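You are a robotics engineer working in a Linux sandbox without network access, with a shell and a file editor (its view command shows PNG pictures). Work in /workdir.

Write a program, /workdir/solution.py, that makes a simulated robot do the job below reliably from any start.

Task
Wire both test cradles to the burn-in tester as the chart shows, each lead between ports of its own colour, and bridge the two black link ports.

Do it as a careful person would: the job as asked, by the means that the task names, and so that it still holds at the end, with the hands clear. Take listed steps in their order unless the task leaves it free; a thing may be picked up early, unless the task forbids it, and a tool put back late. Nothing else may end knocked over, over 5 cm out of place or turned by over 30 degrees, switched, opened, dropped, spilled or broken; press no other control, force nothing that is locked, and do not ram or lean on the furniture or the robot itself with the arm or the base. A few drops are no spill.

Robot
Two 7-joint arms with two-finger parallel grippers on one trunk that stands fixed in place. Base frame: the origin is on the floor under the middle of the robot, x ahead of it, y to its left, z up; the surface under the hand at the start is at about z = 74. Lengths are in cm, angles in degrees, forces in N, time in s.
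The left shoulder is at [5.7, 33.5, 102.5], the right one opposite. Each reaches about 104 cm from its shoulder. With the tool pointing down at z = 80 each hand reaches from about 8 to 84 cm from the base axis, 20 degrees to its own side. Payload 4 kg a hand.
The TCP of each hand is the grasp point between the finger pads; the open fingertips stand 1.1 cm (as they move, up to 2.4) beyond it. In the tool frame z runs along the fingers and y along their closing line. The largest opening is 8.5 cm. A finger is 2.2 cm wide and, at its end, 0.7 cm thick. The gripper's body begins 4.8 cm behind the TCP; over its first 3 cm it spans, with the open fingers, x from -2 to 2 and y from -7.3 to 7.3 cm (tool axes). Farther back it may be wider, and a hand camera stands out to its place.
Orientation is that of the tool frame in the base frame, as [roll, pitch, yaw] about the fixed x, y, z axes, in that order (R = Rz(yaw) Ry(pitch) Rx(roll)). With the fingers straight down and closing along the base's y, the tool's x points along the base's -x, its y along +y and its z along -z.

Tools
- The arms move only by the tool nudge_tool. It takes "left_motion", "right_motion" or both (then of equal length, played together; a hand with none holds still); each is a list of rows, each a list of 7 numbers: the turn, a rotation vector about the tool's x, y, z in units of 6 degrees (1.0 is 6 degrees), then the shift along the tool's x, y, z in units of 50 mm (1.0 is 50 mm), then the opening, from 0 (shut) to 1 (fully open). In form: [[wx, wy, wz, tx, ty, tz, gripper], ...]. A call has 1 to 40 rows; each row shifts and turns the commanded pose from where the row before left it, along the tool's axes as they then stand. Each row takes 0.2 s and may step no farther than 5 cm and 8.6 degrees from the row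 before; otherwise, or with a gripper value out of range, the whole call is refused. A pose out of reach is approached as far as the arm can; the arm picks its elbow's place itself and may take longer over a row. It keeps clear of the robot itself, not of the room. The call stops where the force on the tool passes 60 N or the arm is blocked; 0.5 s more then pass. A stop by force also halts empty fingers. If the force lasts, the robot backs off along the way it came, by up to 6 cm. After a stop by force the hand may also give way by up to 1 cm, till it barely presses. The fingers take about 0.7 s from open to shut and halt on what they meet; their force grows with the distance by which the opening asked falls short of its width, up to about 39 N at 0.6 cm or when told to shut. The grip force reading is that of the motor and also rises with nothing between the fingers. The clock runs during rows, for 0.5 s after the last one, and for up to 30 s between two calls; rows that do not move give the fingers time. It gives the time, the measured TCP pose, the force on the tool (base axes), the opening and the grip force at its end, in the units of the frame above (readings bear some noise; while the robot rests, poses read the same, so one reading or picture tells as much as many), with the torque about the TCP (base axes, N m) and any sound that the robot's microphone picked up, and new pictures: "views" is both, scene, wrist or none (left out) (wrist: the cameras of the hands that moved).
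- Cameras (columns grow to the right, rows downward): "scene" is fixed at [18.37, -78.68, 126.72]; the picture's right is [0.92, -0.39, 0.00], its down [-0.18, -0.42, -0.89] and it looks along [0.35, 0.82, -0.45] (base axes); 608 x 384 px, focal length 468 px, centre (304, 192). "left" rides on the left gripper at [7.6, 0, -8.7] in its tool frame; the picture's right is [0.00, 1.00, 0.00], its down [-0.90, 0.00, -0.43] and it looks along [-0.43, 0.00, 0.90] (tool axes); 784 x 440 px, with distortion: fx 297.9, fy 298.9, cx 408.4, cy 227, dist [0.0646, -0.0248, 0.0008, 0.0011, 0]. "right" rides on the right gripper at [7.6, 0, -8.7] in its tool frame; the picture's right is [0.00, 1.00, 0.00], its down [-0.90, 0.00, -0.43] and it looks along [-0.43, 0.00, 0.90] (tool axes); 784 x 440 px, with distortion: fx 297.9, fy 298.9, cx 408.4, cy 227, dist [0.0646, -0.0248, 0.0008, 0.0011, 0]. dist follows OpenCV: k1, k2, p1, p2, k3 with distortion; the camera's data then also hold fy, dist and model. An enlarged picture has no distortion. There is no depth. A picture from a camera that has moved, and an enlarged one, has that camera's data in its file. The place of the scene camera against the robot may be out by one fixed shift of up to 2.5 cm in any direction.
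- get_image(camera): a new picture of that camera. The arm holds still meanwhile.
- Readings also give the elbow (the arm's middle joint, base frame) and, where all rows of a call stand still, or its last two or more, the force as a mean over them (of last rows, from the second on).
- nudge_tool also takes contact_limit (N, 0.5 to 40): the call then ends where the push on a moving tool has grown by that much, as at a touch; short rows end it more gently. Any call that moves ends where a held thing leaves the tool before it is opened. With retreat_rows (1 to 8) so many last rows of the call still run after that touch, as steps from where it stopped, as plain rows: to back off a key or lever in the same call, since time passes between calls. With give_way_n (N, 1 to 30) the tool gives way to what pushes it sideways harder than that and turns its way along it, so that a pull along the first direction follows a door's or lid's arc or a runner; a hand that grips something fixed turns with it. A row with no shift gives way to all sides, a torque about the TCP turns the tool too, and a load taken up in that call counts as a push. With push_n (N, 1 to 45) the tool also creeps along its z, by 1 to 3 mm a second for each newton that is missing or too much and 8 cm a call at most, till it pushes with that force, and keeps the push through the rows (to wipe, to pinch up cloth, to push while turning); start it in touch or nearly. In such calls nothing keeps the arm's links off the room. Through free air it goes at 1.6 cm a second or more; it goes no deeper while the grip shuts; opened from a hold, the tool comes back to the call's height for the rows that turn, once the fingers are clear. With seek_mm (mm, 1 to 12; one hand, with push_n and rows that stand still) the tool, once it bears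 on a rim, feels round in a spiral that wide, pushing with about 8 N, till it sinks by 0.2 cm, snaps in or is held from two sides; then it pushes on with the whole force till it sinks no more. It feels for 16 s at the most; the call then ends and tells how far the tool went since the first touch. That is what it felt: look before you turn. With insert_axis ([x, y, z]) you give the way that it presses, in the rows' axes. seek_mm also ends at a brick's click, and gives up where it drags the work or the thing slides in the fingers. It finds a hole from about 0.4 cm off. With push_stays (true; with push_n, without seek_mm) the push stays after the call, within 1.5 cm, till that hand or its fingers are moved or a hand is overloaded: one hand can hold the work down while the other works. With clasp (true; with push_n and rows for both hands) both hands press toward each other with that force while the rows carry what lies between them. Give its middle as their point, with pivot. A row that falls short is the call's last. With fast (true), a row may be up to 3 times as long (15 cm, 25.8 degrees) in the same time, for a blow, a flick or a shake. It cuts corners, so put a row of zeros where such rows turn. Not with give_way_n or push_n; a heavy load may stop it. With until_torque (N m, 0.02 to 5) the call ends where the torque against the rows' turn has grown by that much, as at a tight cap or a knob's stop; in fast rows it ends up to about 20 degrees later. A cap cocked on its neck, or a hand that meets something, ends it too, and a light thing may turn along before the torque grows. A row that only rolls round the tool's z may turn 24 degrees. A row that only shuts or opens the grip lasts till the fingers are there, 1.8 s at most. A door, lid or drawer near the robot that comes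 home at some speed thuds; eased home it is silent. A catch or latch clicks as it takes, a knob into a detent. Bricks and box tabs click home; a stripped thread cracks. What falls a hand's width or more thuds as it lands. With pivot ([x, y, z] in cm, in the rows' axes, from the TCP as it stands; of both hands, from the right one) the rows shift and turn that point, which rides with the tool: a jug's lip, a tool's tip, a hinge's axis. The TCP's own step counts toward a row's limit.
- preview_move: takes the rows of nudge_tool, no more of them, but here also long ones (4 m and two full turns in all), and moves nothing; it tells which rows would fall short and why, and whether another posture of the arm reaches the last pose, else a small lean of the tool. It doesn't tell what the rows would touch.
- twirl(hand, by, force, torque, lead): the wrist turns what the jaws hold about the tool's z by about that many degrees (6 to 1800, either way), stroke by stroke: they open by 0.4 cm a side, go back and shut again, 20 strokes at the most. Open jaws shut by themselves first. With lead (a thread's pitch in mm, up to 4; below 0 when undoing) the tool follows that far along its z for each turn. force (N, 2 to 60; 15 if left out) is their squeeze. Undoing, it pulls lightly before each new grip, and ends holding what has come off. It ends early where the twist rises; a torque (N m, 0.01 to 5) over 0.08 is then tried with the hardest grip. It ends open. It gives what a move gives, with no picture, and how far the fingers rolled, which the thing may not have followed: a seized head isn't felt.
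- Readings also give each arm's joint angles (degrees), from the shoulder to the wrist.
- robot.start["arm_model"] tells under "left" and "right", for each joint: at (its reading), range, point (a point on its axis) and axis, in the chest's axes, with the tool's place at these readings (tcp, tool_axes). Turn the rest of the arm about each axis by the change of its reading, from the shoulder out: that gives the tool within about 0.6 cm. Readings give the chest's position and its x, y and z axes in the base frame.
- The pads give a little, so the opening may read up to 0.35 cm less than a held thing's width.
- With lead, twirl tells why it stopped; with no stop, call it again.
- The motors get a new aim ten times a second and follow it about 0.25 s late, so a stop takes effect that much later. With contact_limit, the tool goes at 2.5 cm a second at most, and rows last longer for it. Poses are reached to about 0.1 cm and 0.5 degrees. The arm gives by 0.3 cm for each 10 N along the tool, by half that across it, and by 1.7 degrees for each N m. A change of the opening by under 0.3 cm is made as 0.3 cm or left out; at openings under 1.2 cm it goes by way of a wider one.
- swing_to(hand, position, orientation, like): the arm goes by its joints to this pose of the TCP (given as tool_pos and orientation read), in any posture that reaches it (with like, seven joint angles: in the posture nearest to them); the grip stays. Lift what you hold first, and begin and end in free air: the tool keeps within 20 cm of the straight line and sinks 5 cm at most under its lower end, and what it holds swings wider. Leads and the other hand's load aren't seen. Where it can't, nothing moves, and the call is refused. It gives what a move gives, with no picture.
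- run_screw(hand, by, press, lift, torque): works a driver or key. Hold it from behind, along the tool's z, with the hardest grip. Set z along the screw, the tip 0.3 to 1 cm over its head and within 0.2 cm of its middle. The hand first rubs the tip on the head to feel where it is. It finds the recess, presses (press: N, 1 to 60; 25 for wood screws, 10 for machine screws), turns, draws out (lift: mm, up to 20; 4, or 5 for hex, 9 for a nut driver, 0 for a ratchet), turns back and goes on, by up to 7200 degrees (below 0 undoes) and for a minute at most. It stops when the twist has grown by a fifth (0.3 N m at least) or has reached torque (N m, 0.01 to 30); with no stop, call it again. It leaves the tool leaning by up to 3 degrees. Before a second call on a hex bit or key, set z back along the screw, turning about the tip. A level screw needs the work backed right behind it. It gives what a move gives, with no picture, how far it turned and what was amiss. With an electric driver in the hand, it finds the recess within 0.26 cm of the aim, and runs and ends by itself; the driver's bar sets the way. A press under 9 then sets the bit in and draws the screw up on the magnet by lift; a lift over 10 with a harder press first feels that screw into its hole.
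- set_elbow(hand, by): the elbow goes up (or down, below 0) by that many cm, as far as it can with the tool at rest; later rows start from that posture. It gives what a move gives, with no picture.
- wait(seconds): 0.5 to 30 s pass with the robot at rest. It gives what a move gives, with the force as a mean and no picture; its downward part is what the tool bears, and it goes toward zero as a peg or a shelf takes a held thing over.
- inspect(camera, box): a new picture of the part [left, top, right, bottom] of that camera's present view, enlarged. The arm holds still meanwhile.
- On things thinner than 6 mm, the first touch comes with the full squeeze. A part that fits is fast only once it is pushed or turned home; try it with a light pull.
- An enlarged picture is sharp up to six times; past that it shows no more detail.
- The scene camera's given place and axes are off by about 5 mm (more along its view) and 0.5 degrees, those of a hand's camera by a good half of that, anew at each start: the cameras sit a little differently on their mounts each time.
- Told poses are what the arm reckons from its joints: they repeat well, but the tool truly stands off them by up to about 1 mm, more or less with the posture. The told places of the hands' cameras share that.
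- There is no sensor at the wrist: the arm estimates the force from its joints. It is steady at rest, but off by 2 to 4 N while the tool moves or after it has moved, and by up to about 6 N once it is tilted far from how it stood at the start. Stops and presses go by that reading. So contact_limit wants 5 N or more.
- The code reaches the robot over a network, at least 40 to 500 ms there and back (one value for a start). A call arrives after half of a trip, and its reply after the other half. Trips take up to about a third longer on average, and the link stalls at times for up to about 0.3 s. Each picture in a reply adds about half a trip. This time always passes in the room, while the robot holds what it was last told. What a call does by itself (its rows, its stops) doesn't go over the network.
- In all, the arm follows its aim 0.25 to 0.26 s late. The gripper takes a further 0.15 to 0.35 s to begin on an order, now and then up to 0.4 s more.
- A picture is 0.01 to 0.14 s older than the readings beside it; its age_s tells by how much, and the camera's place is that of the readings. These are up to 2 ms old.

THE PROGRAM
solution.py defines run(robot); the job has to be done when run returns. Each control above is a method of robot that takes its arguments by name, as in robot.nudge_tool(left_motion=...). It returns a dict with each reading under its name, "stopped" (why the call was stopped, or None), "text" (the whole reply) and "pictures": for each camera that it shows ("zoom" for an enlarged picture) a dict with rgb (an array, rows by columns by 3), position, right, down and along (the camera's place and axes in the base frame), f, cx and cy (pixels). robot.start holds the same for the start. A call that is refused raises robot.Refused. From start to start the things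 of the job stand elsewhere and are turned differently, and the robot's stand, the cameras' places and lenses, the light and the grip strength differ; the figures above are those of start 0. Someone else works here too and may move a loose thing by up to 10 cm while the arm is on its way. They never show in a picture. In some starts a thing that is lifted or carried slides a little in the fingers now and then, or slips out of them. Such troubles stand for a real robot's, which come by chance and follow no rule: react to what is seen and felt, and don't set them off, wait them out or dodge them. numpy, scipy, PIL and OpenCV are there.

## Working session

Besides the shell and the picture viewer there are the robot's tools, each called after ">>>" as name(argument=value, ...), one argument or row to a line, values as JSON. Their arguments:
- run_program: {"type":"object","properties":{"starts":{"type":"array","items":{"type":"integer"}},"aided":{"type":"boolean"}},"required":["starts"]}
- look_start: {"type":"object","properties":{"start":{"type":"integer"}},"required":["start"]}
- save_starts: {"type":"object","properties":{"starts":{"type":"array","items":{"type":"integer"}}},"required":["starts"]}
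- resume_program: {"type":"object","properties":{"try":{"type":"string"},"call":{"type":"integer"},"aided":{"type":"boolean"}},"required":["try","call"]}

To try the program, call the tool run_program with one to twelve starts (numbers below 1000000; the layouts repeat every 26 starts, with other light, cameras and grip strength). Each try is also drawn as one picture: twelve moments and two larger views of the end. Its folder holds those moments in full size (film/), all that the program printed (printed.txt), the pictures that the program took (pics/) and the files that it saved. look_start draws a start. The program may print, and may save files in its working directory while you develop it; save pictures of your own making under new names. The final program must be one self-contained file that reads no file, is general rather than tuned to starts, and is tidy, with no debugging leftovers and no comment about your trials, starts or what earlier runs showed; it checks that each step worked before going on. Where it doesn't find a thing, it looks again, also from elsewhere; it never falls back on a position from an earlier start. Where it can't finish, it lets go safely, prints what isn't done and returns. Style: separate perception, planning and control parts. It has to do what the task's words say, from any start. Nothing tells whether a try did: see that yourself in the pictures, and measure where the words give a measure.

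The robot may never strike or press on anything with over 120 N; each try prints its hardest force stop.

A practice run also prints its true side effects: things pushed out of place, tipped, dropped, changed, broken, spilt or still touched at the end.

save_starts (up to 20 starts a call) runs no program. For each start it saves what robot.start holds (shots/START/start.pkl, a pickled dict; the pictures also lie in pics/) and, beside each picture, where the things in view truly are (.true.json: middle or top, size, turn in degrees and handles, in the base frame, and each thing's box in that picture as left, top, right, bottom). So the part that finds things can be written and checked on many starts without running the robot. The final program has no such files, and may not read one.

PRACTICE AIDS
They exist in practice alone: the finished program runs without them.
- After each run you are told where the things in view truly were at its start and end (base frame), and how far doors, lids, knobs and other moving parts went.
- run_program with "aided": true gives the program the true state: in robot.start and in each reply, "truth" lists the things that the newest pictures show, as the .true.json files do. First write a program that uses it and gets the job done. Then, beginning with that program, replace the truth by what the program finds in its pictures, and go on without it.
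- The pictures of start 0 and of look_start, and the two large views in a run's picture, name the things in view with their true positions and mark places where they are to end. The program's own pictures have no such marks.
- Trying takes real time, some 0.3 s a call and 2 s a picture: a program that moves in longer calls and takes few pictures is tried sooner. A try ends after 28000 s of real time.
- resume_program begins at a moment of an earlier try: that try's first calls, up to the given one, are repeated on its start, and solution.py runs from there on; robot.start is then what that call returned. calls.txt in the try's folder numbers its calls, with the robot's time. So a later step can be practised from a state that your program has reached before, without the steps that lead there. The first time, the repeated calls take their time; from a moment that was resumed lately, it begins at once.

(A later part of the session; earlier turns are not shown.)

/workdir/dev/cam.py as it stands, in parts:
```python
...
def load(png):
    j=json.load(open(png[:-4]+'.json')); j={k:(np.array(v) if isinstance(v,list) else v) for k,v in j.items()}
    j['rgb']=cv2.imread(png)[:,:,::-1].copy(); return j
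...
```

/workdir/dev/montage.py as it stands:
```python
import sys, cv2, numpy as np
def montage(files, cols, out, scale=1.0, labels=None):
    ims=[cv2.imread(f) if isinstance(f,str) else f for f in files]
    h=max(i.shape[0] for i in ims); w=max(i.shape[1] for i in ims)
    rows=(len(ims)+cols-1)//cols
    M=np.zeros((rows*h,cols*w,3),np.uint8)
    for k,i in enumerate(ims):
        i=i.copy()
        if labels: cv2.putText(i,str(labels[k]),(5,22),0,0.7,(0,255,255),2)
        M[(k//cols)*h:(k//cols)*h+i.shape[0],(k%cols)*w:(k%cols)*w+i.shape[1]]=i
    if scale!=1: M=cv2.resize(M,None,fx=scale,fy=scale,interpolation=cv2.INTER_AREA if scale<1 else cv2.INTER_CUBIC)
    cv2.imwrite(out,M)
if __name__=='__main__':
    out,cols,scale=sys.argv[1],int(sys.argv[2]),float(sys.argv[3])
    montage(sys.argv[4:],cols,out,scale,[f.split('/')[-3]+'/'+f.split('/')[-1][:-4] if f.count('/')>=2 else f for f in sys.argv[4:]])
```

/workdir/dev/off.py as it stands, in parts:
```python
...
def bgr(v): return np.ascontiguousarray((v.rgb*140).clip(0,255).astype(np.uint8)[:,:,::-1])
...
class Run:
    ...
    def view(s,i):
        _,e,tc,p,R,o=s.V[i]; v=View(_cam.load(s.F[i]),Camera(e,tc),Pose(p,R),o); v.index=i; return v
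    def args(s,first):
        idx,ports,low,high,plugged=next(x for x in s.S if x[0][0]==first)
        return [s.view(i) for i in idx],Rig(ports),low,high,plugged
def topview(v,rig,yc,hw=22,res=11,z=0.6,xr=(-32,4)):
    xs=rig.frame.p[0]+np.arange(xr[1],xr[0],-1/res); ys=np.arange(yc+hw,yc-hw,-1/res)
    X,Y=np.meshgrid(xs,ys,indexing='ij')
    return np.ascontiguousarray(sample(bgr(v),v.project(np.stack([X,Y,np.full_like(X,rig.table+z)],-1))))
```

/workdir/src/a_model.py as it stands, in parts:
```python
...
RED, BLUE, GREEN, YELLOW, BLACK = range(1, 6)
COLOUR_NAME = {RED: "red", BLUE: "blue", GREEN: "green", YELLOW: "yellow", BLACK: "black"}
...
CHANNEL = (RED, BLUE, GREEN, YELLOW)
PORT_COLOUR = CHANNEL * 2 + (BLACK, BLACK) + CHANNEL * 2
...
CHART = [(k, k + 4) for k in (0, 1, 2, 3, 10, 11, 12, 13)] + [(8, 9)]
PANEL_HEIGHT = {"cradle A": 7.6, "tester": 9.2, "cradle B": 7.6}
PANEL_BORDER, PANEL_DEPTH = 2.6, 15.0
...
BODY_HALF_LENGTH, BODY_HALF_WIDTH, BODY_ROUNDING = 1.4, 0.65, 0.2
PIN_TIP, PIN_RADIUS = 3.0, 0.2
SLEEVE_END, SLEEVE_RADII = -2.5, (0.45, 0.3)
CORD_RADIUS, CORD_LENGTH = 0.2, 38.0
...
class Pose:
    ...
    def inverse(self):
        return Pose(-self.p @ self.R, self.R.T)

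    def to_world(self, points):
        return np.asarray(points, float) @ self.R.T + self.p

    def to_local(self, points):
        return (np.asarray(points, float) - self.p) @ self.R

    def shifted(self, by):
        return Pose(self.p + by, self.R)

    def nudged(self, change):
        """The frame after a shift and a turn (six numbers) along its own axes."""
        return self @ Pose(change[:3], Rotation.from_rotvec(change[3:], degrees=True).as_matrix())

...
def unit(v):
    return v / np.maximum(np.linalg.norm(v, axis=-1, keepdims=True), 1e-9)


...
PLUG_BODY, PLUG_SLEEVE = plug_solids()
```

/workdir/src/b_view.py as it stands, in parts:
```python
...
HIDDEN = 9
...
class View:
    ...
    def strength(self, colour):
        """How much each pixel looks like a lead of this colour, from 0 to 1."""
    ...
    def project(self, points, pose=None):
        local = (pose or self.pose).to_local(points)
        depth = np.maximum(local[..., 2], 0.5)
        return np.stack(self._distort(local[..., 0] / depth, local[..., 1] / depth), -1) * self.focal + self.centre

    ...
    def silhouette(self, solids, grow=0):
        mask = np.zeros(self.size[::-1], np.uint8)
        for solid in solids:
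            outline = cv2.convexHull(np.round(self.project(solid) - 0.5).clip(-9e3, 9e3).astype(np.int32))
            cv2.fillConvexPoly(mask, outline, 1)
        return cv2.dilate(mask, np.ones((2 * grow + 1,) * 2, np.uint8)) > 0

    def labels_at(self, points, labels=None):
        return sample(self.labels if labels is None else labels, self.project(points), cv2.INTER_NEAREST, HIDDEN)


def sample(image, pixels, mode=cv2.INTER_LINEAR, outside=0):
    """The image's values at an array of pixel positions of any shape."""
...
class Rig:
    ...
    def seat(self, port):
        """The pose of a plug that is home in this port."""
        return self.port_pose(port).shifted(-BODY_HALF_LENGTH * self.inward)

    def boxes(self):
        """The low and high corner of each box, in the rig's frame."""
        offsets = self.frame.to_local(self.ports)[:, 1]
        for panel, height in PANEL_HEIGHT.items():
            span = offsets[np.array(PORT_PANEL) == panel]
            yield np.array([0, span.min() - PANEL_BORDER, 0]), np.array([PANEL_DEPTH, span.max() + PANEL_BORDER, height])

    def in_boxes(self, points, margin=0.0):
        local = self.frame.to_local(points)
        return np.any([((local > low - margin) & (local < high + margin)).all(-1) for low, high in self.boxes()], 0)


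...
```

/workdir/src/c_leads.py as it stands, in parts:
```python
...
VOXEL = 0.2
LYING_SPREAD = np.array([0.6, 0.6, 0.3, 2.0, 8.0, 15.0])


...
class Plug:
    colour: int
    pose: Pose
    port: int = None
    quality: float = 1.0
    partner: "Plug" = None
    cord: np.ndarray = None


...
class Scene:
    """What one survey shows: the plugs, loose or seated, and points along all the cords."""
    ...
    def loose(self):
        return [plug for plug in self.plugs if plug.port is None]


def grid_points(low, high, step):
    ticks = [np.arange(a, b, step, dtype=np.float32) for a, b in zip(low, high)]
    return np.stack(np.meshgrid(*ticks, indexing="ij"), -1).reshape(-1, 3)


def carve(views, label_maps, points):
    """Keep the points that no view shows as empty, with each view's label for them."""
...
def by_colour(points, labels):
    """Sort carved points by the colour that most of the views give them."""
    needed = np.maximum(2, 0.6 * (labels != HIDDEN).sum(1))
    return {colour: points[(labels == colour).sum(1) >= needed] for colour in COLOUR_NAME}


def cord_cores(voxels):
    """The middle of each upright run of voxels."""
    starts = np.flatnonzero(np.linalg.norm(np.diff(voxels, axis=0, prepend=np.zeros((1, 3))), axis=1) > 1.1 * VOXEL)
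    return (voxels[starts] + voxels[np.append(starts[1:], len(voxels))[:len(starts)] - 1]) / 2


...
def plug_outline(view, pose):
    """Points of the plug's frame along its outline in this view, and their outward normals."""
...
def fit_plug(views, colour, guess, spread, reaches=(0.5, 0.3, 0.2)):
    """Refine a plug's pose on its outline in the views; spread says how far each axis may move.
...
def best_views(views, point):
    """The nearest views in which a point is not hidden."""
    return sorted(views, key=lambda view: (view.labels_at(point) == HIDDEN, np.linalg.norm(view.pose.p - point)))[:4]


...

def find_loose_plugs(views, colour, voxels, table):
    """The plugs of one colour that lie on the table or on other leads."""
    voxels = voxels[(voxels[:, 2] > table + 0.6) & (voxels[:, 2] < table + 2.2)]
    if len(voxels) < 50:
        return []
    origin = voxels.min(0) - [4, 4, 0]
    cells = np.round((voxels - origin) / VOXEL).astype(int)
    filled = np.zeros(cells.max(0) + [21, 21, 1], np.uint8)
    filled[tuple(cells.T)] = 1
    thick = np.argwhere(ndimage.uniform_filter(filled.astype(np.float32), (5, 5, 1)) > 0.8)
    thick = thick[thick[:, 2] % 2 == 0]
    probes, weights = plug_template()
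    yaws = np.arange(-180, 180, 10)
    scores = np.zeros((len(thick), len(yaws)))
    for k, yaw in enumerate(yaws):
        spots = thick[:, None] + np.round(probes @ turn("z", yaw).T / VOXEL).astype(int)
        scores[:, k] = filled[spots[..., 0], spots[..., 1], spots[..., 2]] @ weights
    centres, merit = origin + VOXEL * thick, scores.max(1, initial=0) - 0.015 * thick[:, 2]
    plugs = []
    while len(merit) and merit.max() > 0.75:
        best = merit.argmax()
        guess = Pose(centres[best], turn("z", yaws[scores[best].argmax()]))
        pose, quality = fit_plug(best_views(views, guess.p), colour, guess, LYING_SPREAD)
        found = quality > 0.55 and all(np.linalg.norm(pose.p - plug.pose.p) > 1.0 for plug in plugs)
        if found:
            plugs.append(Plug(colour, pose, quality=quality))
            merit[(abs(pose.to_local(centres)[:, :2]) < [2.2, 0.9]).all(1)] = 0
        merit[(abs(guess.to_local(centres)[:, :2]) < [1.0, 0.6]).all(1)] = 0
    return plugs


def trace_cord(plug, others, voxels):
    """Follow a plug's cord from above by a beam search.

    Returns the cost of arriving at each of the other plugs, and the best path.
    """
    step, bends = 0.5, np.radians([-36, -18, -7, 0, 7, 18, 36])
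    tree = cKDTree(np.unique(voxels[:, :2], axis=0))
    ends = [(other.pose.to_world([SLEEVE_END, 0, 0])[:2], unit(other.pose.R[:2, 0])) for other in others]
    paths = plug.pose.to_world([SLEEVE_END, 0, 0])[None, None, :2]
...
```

```bash
cd /workdir/dev && cat > t5.py <<'E'
from off import *
ims=[]
for n,i in(('009_start20',9),('009_start24',9),('009_start0',9)):
    R=Run(n); views,rig,low,high,pl=R.args(i)
    v=min(views,key=lambda v:np.linalg.norm(v.tool.p[:2]-rig.frame.p[:2]-[-23,11]))
    ims.append(topview(v,rig,rig.frame.p[1]+14,22,14,0.3,(-36,-4)))
    maps = [np.where(view.labels > 0, view.labels, cv2.dilate(view.labels, np.ones((3, 3), np.uint8))) for view in views]
    points, labels = carve(views, maps, grid_points(low, high, VOXEL))
    C={c:cord_cores(v) for c,v in by_colour(points,labels).items()}
    for a,b in itertools.combinations(C,2):
        A,B=[X[(X[:,2]<75.0)&(X[:,0]<rig.frame.p[0]-3)] for X in (C[a],C[b])]
        da=cKDTree(B[:,:2]).query(A[:,:2])[0]; db=cKDTree(A[:,:2]).query(B[:,:2])[0]
        if (da<0.45).sum()>2: print(n,COLOUR_NAME[a],COLOUR_NAME[b],(da<.45).sum(),(db<.45).sum(),A[da<.45].mean(0),B[db<.45].mean(0))
montage(ims,3,'/workdir/view/m1.png')
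E
python t5.py
```

```text
009_start20 blue yellow 106 113 [46.15 18.66 74.57] [47.79 18.52 74.51]
009_start20 blue black 120 47 [54.75  8.24 74.7 ] [56.23  8.8  74.37]
009_start20 green yellow 7 28 [34.83 -4.44 74.35] [35.14 -4.44 74.39]
009_start20 green black 66 53 [47.33 38.94 74.77] [47.93 39.05 74.27]
009_start20 yellow black 144 48 [52.59  8.07 74.65] [54.69  4.43 74.4 ]
009_start24 red green 62 52 [47.48 34.97 74.41] [47.47 35.45 74.51]
009_start24 red yellow 11 1 [46.78 35.29 74.24] [46.83 35.49 74.31]
009_start24 red black 49 9 [41.74 36.12 74.36] [37.68 36.87 74.45]
009_start24 blue yellow 123 104 [48.24 17.19 74.63] [48.21 17.16 74.43]
009_start24 blue black 42 22 [55.74  4.57 74.61] [57.78  5.79 74.56]
009_start24 green yellow 17 1 [46.88 35.56 74.51] [46.83 35.49 74.31]
009_start24 green black 25 2 [47.56 35.35 74.55] [47.53 35.19 74.51]
009_start24 yellow black 49 26 [56.25 -0.66 74.61] [58.34 -3.14 74.37]
009_start0 red yellow 101 94 [41.15 16.8  74.56] [40.71 16.82 74.53]
009_start0 blue yellow 89 93 [ 44.59 -14.32  74.52] [ 43.73 -14.31  74.49]
009_start0 blue black 22 11 [55.02 -3.14 74.78] [56.71 -7.98 74.36]
009_start0 green black 153 106 [44.79 35.77 74.45] [46.86 36.2  74.44]
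009_start0 yellow black 61 17 [ 49.35 -14.94  74.71] [ 52.48 -14.99  74.24]
```

```bash
cd /workdir && python - <<'E'
import json,glob
for s in range(26):
    P={}
    for f in glob.glob(f'shots/{s}/pics/*.true.json'):
        for t in json.load(open(f))['things']:
            n=t.get('name','')
            if 'test plug' in n:
                p=t['centre']; P[(n.split()[0][:3],round(p[0]),round(p[1],1))]=1
    print(s,' '.join(f'{c[0] if c!="bla" else "k"}{y:.0f}' for c,x,y in sorted(P,key=lambda k:-k[2])))
E
```

```text
0 g32 g29 r24 r20 y16 y12 b8 b4 r-23 r-26
1 g43 g39 r34 r30 y28 y24 b18 b14 r-13 r-17
2 g32 g28 r24 r20 y15 y11 b9 b5 r-23 r-26
3 g38 g34 r28 y26 r25 y22 b13 b9 r-18 r-22
4 g36 g32 r29 r25 y18 y14 b13 b10 r-18 r-22
5 g38 g34 r29 r25 y21 y17 b13 b9 r-18 r-22
6 g38 g34 r28 r25 y22 y19 b14 b10 r-18 r-22
7 g42 g38 r34 r30 y26 y22 b18 b14 r-13 r-16
8 g36 g32 r24 y21 r20 y17 b12 b8 r-18 r-22
9 g47 g43 r39 r35 y31 y27 b23 b19 r-8 r-12
10 g28 g24 r19 r15 y5 b3 y1 b-1 r-27 r-31
11 g48 g43 r40 r36 y30 y26 b23 b19 r-8 r-12
12 r30 g29 r26 g25 y21 y17 b13 b9 r-17 r-21
13 g42 g37 r33 r29 y23 b20 y19 b15 r-14 r-18
14 g43 g39 r34 r30 y30 y26 b18 b14 r-12 r-16
15 g37 g34 r29 r25 y21 y17 b13 b9 r-18 r-22
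16 g32 g28 r24 r20 y17 y13 b8 b4 r-22 r-27
17 g33 g29 r24 r20 y15 y11 b8 b4 r-23 r-27
18 g32 g28 r24 y21 r20 y17 b8 b4 r-23 r-27
19 g37 g34 r28 r24 y21 y17 b13 b9 r-18 r-23
20 g41 g38 r34 r30 y26 y18 b17 b14 r-13 r-17
21 g38 g34 r29 r25 b14 y13 b10 y9 r-18 r-21
22 g33 g29 r23 r19 y16 y12 b9 b5 r-23 r-27
23 g41 g37 y33 y29 r29 r25 b18 b14 r-12 r-16
24 g43 g39 r33 r30 y27 y24 b18 b12 r-14 r-17
25 g38 g34 r29 r25 y22 y18 b14 b10 r-18 r-22
```

View /workdir/view/m1.png

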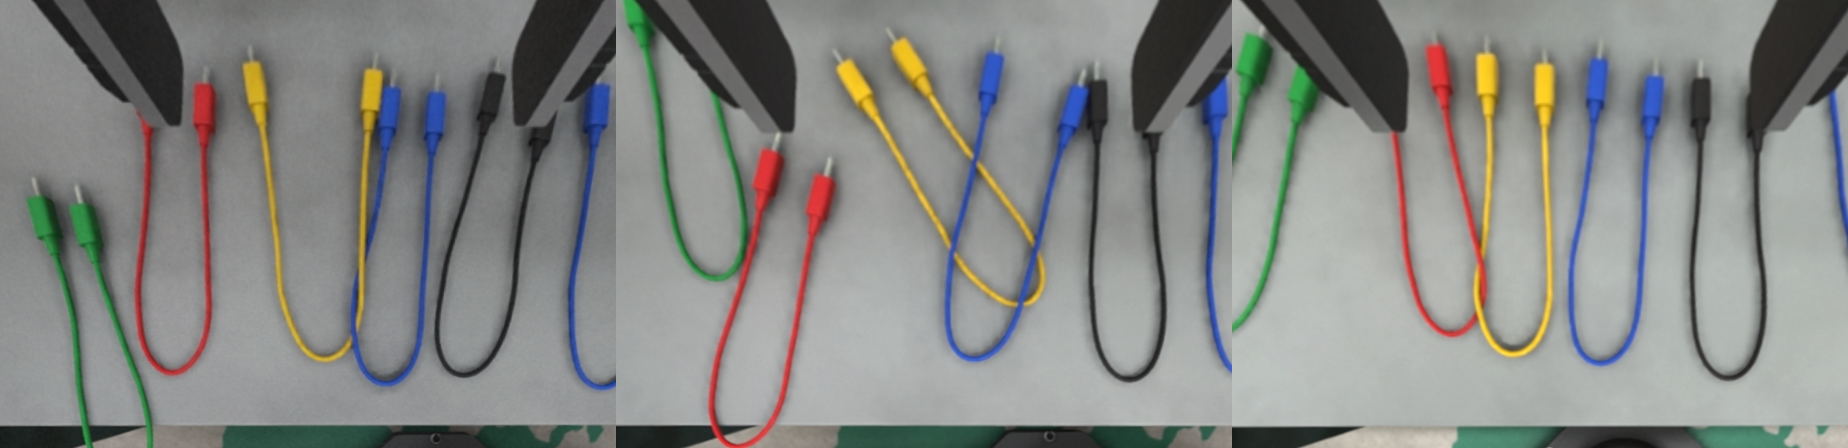

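```bash
cd /workdir && cp -r src /tmp/src_old && python - <<'E'
import re
p='src/c_leads.py'; s=open(p).read()
s=s.replace('''LYING_SPREAD = np.array([0.6, 0.6, 0.3, 2.0, 8.0, 15.0])
''','''# How far a fit may move a plug along and about its own axes.
LYING_SPREAD = np.array([0.6, 0.6, 0.3, 2.0, 8.0, 15.0])
READY_SPREAD = np.array([0.5, 0.5, 0.02, 0.5, 1.0, 10.0])
HELD_SPREAD = np.array([0.3, 0.15, 0.15, 0.5, 3.0, 1.0])
SEATED_SPREAD = np.array([0.6, 0.05, 0.02, 2.0, 0.5, 0.5])
''')
s=s.replace('''    partner: "Plug" = None
    cord: np.ndarray = None
''','''    partner: "Plug" = None
''')
s=s.replace('''        return [plug for plug in self.plugs if plug.port is None]
''','''        return [plug for plug in self.plugs if plug.port is None]

    @property
    def seated(self):
        return {plug.port: plug for plug in self.plugs if plug.port is not None}
''')
s=s.replace('''def find_loose_plugs(views, colour, voxels, table):
    """The plugs of one colour that lie on the table or on other leads."""
    voxels = voxels[(voxels[:, 2] > table + 0.6) & (voxels[:, 2] < table + 2.2)]
''','''def find_loose_plugs(views, colour, voxels, table, doubt):
    """The plugs of one colour that lie on the table or on other leads; with more doubt, weaker signs will do."""
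    voxels = voxels[(voxels[:, 2] > table + 0.6) & (voxels[:, 2] < table + 2.2 + 0.6 * doubt)]
''')
s=s.replace("merit.max() > 0.75:","merit.max() > 0.75 - 0.06 * doubt:")
s=s.replace("found = quality > 0.55 and","found = quality > 0.55 - 0.04 * doubt and")
i=s.index('def trace_cord')
s=s[:i]+'''def fit_seated_plug(views, rig, port):
    """The plug that sticks in this port, be it home or not."""
    fits = [fit_plug(views, PORT_COLOUR[port], rig.seat(port).shifted(-out * rig.inward), SEATED_SPREAD)
            for out in (0.0, 0.7, 1.4)]
    pose, quality = max(fits, key=lambda fit: fit[1] - 0.1 * abs(rig.shortfall(port, fit[0])))
    return Plug(PORT_COLOUR[port], pose, port, quality)


def find_seated_plugs(views, colour, voxels, rig):
    ports = [port for port, own in enumerate(PORT_COLOUR) if own == colour
             and (abs(rig.seat(port).to_local(voxels) + [0.7, 0, 0]) < [0.6, 0.5, 0.5]).all(1).sum() > 50]
    return [fit_seated_plug(best_views(views, rig.seat(port).p), rig, port) for port in ports]


def fit_held_plug(view, colour, held):
    """A plug's pose in the tool's frame, also after it has slid between the pads, and the quality of that fit."""
    pose, quality = fit_plug([view], colour, view.tool @ held, HELD_SPREAD)
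    if quality < 0.55:
        for ahead, down, pitch in itertools.product((-0.6, 0.0, 0.6), (0.0, 0.5), (-16.0, 0.0, 16.0)):
            guess = (view.tool @ held).nudged([ahead, 0, -down, 0, pitch, 0])
            other, share = fit_plug([view], colour, guess, HELD_SPREAD * [1, 1, 2, 1, 3, 1])
            if share > max(quality, 0.3) + 0.08:
                pose, quality = other, share - 0.08
    return view.tool.inverse() @ pose, quality


def cord_on_pin(view, colour, held):
    """Whether another lead's cord hangs over the front of the plug in the hand."""
    line = [(x, 0, BODY_HALF_WIDTH) for x in np.arange(0.6, BODY_HALF_LENGTH - 0.1, 0.05)]
    line += [(x, 0, PIN_RADIUS) for x in np.arange(BODY_HALF_LENGTH + 0.5, PIN_TIP - 0.2, 0.05)]
    labels = view.labels_at((view.tool @ held).to_world(line))
    return np.isin(labels, [other for other in CHANNEL if other != colour]).sum() >= 4


def trace_cord(plug, others, tree):
    """The cost of following a plug's cord, seen from above, to each of the other plugs (a beam search)."""
    step, bends = 0.5, np.radians([-36, -18, -7, 0, 7, 18, 36])
    ends = [(other.pose.to_world([SLEEVE_END, 0, 0])[:2], unit(other.pose.R[:2, 0])) for other in others]
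    tips = plug.pose.to_world([SLEEVE_END, 0, 0])[None, :2]
    headings, costs = np.array([np.arctan2(-plug.pose.R[1, 0], -plug.pose.R[0, 0])]), np.zeros(1)
    arrival = np.full(len(others), np.inf)
    for count in range(1, round(1.1 * CORD_LENGTH / step)):
        parent, bend = np.repeat(np.arange(len(costs)), len(bends)), np.tile(bends, len(costs))
        headings = headings[parent] + bend
        ways = np.column_stack([np.cos(headings), np.sin(headings)])
        tips = tips[parent] + step * ways
        off_cord = np.clip(tree.query(tips, distance_upper_bound=0.7)[0] - 0.15, 0, 0.5)
        costs = costs[parent] + 2 * off_cord + 2 * bend ** 2
        order = costs.argsort()
        states = np.column_stack([tips / 0.3, headings / 0.25]).round()[order] @ [1e8, 1e4, 1]
        keep = order[np.sort(np.unique(states, return_index=True)[1])[:500]]
        tips, headings, costs, ways = tips[keep], headings[keep], costs[keep], ways[keep]
        if count * step > 0.6 * CORD_LENGTH:
            for k, (end, way) in enumerate(ends):
                total = costs + 3 * np.linalg.norm(tips - end, axis=1) + 4 * (1 - ways @ way)
                arrival[k] = min(arrival[k], total.min())
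    return arrival


def pair_plugs(plugs, voxels, rig):
    """Find out which plugs of one colour share a cord, leaving out the leads that are in at both ends.

    Where a cord cannot be followed, the plugs that are left over on one side belong together.
    """
    used = {plug.port for plug in plugs}
    plugs = [plug for plug in plugs if plug.port is None or MATE[plug.port] not in used]
    if len(plugs) < 2:
        return
    tree = cKDTree(voxels[(np.diff(voxels[:, :2], axis=0, prepend=0) != 0).any(1), :2])
    costs = np.array([trace_cord(plug, plugs, tree) for plug in plugs])
    costs = np.minimum(costs, costs.T)
    offsets = [rig.frame.to_local(plug.pose.p)[1] for plug in plugs]
    for a, b in sorted(itertools.combinations(range(len(plugs)), 2), key=lambda pair: costs[pair]):
        neighbours = plugs[a].colour == BLACK or offsets[a] * offsets[b] > 0 and abs(offsets[a] - offsets[b]) < 30
        if (costs[a, b] < 20 or neighbours) and plugs[a].partner is None and plugs[b].partner is None:
            plugs[a].partner, plugs[b].partner = plugs[b], plugs[a]


def read_scene(views, rig, low, high, doubt):
    """Find the plugs and cords between two corners of the bench."""
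    maps = [np.where(view.labels > 0, view.labels, cv2.dilate(view.labels, np.ones((3, 3), np.uint8))) for view in views]
    points, labels = carve(views, maps, grid_points(low, high, VOXEL))
    clear = ~rig.in_boxes(points, 0.5)
    points, labels = points[clear], labels[clear]
    plugs = []
    for colour, voxels in by_colour(points, labels).items():
        seated = find_seated_plugs(views, colour, voxels, rig)
        loose = [plug for plug in find_loose_plugs(views, colour, voxels, rig.table, doubt)
                 if all(np.linalg.norm(plug.pose.p - other.pose.p) > 2.0 for other in seated)]
        room = max(PORT_COLOUR.count(colour) - len(seated), 0)
        found = seated + sorted(loose, key=lambda plug: -plug.quality)[:room]
        pair_plugs(found, voxels, rig)
        plugs += found
    solids = [plug.pose.to_world(solid) for plug in plugs for solid in (PLUG_BODY, PLUG_SLEEVE)]
    for k, view in enumerate(views):
        labels[view.labels_at(points, view.silhouette(solids, grow=3).astype(np.uint8)) > 0, k] = HIDDEN
    return Scene(plugs, np.vstack([cord_cores(voxels) for voxels in by_colour(points, labels).values()]))


'''
open(p,'w').write(s)
p='src/a_model.py'; s=open(p).read()
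s=s.replace('''PANEL_HEIGHT =''','''MATE = {a: b for pair in CHART for a, b in (pair, pair[::-1])}
PANEL_HEIGHT =''',1)
open(p,'w').write(s)
p='src/b_view.py'; s=open(p).read()
s=s.replace('''    def boxes(self):''','''    def shortfall(self, port, pose):
        """How far a plug in this pose has still to go into the port."""
        return (self.seat(port).p - pose.p) @ self.inward

    def boxes(self):''',1)
open(p,'w').write(s)
E
cd dev && cat > t6.py <<'E'
from off import *
for n,I in(('008_start0',None),('009_start20',[65,80]),('009_start24',[49,72])):
    R=Run(n)
    for idx,*_ in R.S[::2] if I is None else [x for x in R.S if x[0][0] in I]:
        views,rig,low,high,pl=R.args(idx[0]); t=time.time(); sc=read_scene(views,rig,low,high,0)
        print(n,idx[0],'%.1f'%(time.time()-t),'miss',[p for p in pl if p not in sc.seated and low[1]<rig.ports[p][1]<high[1]],'extra',[p for p in sc.seated if p not in pl],' '.join('%d:%.2f/%.1f'%(k,rig.shortfall(k,p.pose),p.quality) for k,p in sorted(sc.seated.items())),'single',[(COLOUR_NAME[p.colour][:3],round(p.pose.p[1])) for p in sc.loose if not p.partner])
E
python t6.py; grep -E "HOME|relaxed" ../runs/008_start0/log.txt | cut -c1-60
```

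```text
008_start0 9 4.3 miss [] extra []  single [('yel', -15)]
008_start0 25 4.7 miss [] extra [] 5:-0.11/0.7 9:-0.13/0.6 single [('yel', -15)]
008_start0 41 4.1 miss [] extra [] 1:-0.04/0.7 5:-0.12/0.8 8:-0.15/0.7 9:-0.19/0.7 single [('yel', -15)]
008_start0 57 4.1 miss [] extra [] 1:-0.07/0.8 4:0.12/0.7 5:-0.11/0.7 7:0.33/0.7 8:-0.14/0.7 9:-0.16/0.7 single [('yel', -15)]
008_start0 73 4.3 miss [] extra [] 1:-0.01/0.7 2:-0.13/0.8 4:0.17/0.7 5:-0.09/0.7 6:0.01/0.8 7:0.33/0.7 8:-0.13/0.7 9:-0.13/0.7 single [('yel', -15)]
008_start0 87 4.5 miss [] extra [] 1:-0.05/0.8 2:-0.12/0.9 4:0.08/0.8 5:-0.08/0.7 6:0.01/0.8 7:0.35/0.8 8:-0.13/0.7 9:-0.14/0.7 single [('yel', -15)]
008_start0 101 3.6 miss [] extra [] 1:0.13/0.7 2:-0.12/0.8 4:0.07/0.7 5:-0.09/0.7 6:-0.01/0.8 7:0.33/0.7 8:-0.12/0.7 9:-0.14/0.7 single [('yel', -15)]
008_start0 115 3.5 miss [] extra [] 1:-0.02/0.8 2:-0.17/0.9 3:0.94/0.6 4:0.33/0.8 5:-0.07/0.7 6:-0.03/0.7 7:0.35/0.8 8:-0.14/0.7 9:-0.14/0.7 single [('yel', -15)]
008_start0 137 7.0 miss [] extra [] 5:-0.17/0.7 6:-0.04/0.7 7:0.33/0.8 8:-0.19/0.7 9:0.37/0.7 16:-0.00/0.8 single []
008_start0 153 6.7 miss [] extra [] 5:-0.18/0.7 6:-0.03/0.7 7:0.31/0.8 8:-0.21/0.6 9:-0.20/0.6 11:0.28/0.8 12:-0.02/0.8 16:-0.11/0.8 single []
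008_start0 167 6.5 miss [] extra [] 5:-0.22/0.7 6:-0.06/0.7 7:0.29/0.7 8:-0.22/0.7 9:-0.20/0.7 11:0.11/0.8 12:-0.06/0.7 15:-0.13/0.8 16:-0.09/0.9 single []
008_start0 183 6.3 miss [] extra [] 5:-0.16/0.7 6:0.04/0.7 7:0.38/0.8 8:-0.14/0.6 9:-0.13/0.7 10:-0.05/0.7 11:0.29/0.8 12:-0.02/0.7 13:0.07/0.7 15:-0.15/0.7 16:-0.12/0.8 single []
008_start0 196 6.2 miss [] extra [] 5:-0.21/0.7 6:-0.04/0.8 7:0.30/0.7 8:-0.23/0.7 9:-0.20/0.7 10:-0.09/0.7 11:0.16/0.7 12:-0.06/0.7 13:-0.02/0.7 15:-0.02/0.8 16:-0.11/0.8 single []
009_start20 65 3.8 miss [] extra [] 0:-0.06/0.8 2:-0.08/0.8 4:-0.11/0.9 5:-0.08/0.7 6:-0.09/0.8 8:-0.18/0.7 9:-0.14/0.7 single [('yel', -5)]
009_start20 80 3.7 miss [] extra [] 0:-0.02/0.8 1:-0.14/0.7 2:-0.12/0.8 4:-0.13/0.8 5:-0.16/0.7 6:-0.09/0.8 8:-0.16/0.7 9:-0.15/0.7 single [('yel', -5)]
009_start24 49 4.5 miss [] extra [] 0:-0.01/0.8 3:0.00/0.7 4:-0.12/0.8 6:-0.05/0.8 7:0.06/0.7 single []
009_start24 72 4.4 miss [] extra [] 0:-0.07/0.8 2:-0.12/0.8 3:0.10/0.7 4:-0.11/0.8 6:-0.06/0.8 7:-0.02/0.7 9:-0.13/0.7 single []
  HOME 5 0.04 True [-27.6, 6.4, 8.2]
  HOME 9 0.02 True [-27.6, 7.2, 6.8]
  HOME 8 -0.03 True [-24.0, 6.4, 3.4]
  HOME 1 0.07 True [-25.8, 1.8, 6.7]
  HOME 7 0.15 True [-26.6, 9.5, 8.3]
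  HOME 4 0.21 False [-26.2, 6.4, 8.3]
  HOME 2 -0.01 True [-25.7, 2.4, 8.9]
  HOME 6 0.02 True [-28.6, 7.9, 8.9]
  HOME 3 -1.23 False [-2.0, -0.4, -1.1]
  HOME 16 -0.02 True [-25.5, -2.0, 7.6]
  HOME 12 -0.02 True [-23.8, -4.1, 8.7]
  HOME 11 -0.02 True [-23.1, -3.9, 8.4]
  HOME 15 -0.04 True [-21.6, -0.2, 6.9]
  HOME 10 -0.02 True [-22.7, -5.4, 9.3]
  HOME 13 -0.03 True [-21.8, -3.1, 7.7]
```

```bash
cd /workdir/dev && grep -i "plug" ../runs/008_start0/printed.txt | cut -c1-600 | head -5; cat > t7.py <<'E'
from off import *
R=Run('008_start0'); views,rig,low,high,pl=R.args(183); ims=[]
for port in (11,12,7,9):
    vs=best_views(views,rig.seat(port).p); p=fit_seated_plug(vs,rig,port)
    print(port,[(round(rig.shortfall(port,f[0]),2),round(f[1],2)) for f in [fit_plug(vs, PORT_COLOUR[port], rig.seat(port).shifted(-out * rig.inward), SEATED_SPREAD) for out in (0,.7,1.4)]])
    for v in vs:
        c=v.project(rig.seat(port).p).round().astype(int); k=4; H=36
        im=cv2.copyMakeBorder(bgr(v),H,H,H,H,cv2.BORDER_CONSTANT); cc=np.clip(c,0,v.size)
        im=cv2.resize(im[cc[1]:cc[1]+2*H,cc[0]:cc[0]+2*H],None,fx=k,fy=k,interpolation=cv2.INTER_CUBIC)
        for q in v.project(rig.seat(port).to_world(plug_outline(v,rig.seat(port))[0])): cv2.circle(im,tuple(((q-cc+H)*k).astype(int)),1,(255,0,255),-1)
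        ims.append(im)
montage(ims,8,'/workdir/view/m1.png',0.8)
E
python t7.py
```

```text
11 [(np.float64(-0.19), np.float64(0.62)), (np.float64(0.29), np.float64(0.76)), (np.float64(0.62), np.float64(0.67))]
12 [(np.float64(-0.11), np.float64(0.68)), (np.float64(-0.02), np.float64(0.72)), (np.float64(1.14), np.float64(0.41))]
7 [(np.float64(0.35), np.float64(0.76)), (np.float64(0.38), np.float64(0.78)), (np.float64(0.48), np.float64(0.79))]
9 [(np.float64(-0.14), np.float64(0.71)), (np.float64(-0.13), np.float64(0.73)), (np.float64(0.27), np.float64(0.67))]
```

View /workdir/view/m1.png

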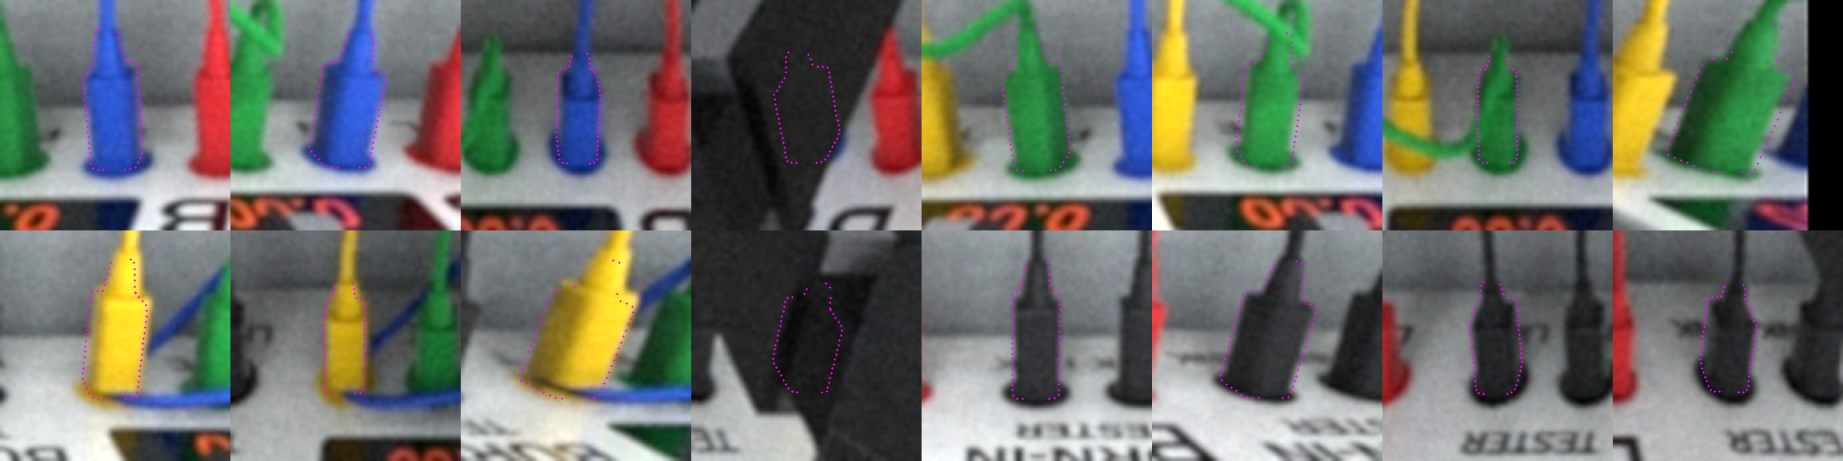

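```bash
cd /workdir && python - <<'E'
p='src/c_leads.py'; s=open(p).read()
a=s.index('def fit_seated_plug'); b=s.index('def find_seated_plugs')
s=s[:a]+'''def fit_seated_plug(views, rig, port):
    """The plug that sticks in this port, be it home or not; the body's rear edge tells how far it is in."""
    seat, colour = rig.seat(port), PORT_COLOUR[port]
    outs = np.arange(-0.3, 1.7, 0.02)
    contrast = np.zeros(len(outs))
    for view in views:
        points, normals = plug_outline(view, seat)
        rear = (abs(points[:, 0] + BODY_HALF_LENGTH) < 0.07) & (abs(points[:, 1]) > 0.4)
        for gap in (0.05, 0.12, 0.25):
            inside, outside = (seat.to_world(points[rear] * [1, 0.9, 1] + [k, 0, 0]) - outs[:, None, None] * rig.inward
                               for k in (gap, -gap))
            step = sample(view.strength(colour), view.project(inside)) - sample(view.strength(colour), view.project(outside))
            contrast += (step * (view.labels_at(outside) != HIDDEN)).sum(1)
    return Plug(colour, seat.shifted(-outs[contrast.argmax()] * rig.inward), port)


'''+s[b:]
s=s.replace("        points, normals = plug_outline(view, seat)\n        rear","        points, _ = plug_outline(view, seat)\n        rear")
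s=s.replace("SEATED_SPREAD = np.array([0.6, 0.05, 0.02, 2.0, 0.5, 0.5])\n","")
open(p,'w').write(s)
E
cd dev; sed -i "s#'%d:%.2f/%.1f'%(k,rig.shortfall(k,p.pose),p.quality)#'%d:%.2f'%(k,rig.shortfall(k,p.pose))#" t6.py; python t6.py
```

```text
008_start0 9 4.2 miss [] extra []  single [('yel', -15)]
008_start0 25 4.2 miss [] extra [] 5:0.08 9:0.04 single [('yel', -15)]
008_start0 41 3.1 miss [] extra [] 1:0.02 5:0.04 8:0.04 9:0.00 single [('yel', -15)]
008_start0 57 2.8 miss [] extra [] 1:0.02 4:0.10 5:0.06 7:0.42 8:0.04 9:0.04 single [('yel', -15)]
008_start0 73 2.4 miss [] extra [] 1:0.02 2:-0.02 4:0.12 5:0.08 6:-0.02 7:0.44 8:0.06 9:0.04 single [('yel', -15)]
008_start0 87 2.7 miss [] extra [] 1:0.06 2:0.00 4:0.14 5:0.10 6:0.00 7:0.44 8:0.08 9:0.02 single [('yel', -15)]
008_start0 101 2.3 miss [] extra [] 1:0.04 2:0.00 4:0.16 5:0.10 6:-0.02 7:0.46 8:0.06 9:0.02 single [('yel', -15)]
008_start0 115 2.0 miss [] extra [] 1:0.00 2:-0.12 3:1.02 4:0.36 5:0.08 6:-0.04 7:0.44 8:0.06 9:0.02 single [('yel', -15)]
008_start0 137 5.4 miss [] extra [] 5:0.08 6:0.08 7:0.36 8:-0.06 9:-0.06 16:0.02 single []
008_start0 153 5.0 miss [] extra [] 5:0.00 6:0.08 7:0.42 8:-0.08 9:-0.06 11:0.12 12:0.02 16:0.00 single []
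008_start0 167 4.7 miss [] extra [] 5:-0.02 6:0.06 7:0.38 8:-0.08 9:-0.08 11:0.10 12:0.02 15:0.08 16:0.00 single []
008_start0 183 4.6 miss [] extra [] 5:0.02 6:0.10 7:0.44 8:-0.02 9:-0.02 10:0.12 11:0.10 12:0.02 13:0.08 15:0.10 16:0.02 single []
008_start0 196 4.3 miss [] extra [] 5:0.04 6:0.08 7:0.40 8:-0.08 9:-0.08 10:0.10 11:0.14 12:0.02 13:0.10 15:0.12 16:0.04 single []
009_start20 65 2.6 miss [] extra [] 0:0.04 2:-0.02 4:0.02 5:0.02 6:-0.04 8:0.00 9:-0.02 single [('yel', -5)]
009_start20 80 2.4 miss [] extra [] 0:0.08 1:0.06 2:-0.02 4:0.04 5:0.02 6:-0.02 8:0.00 9:-0.04 single [('yel', -5)]
009_start24 49 3.7 miss [] extra [] 0:0.04 3:0.12 4:0.08 6:0.00 7:0.16 single []
009_start24 72 3.2 miss [] extra [] 0:0.06 2:0.00 3:0.12 4:0.08 6:0.02 7:0.16 9:0.02 single []
```

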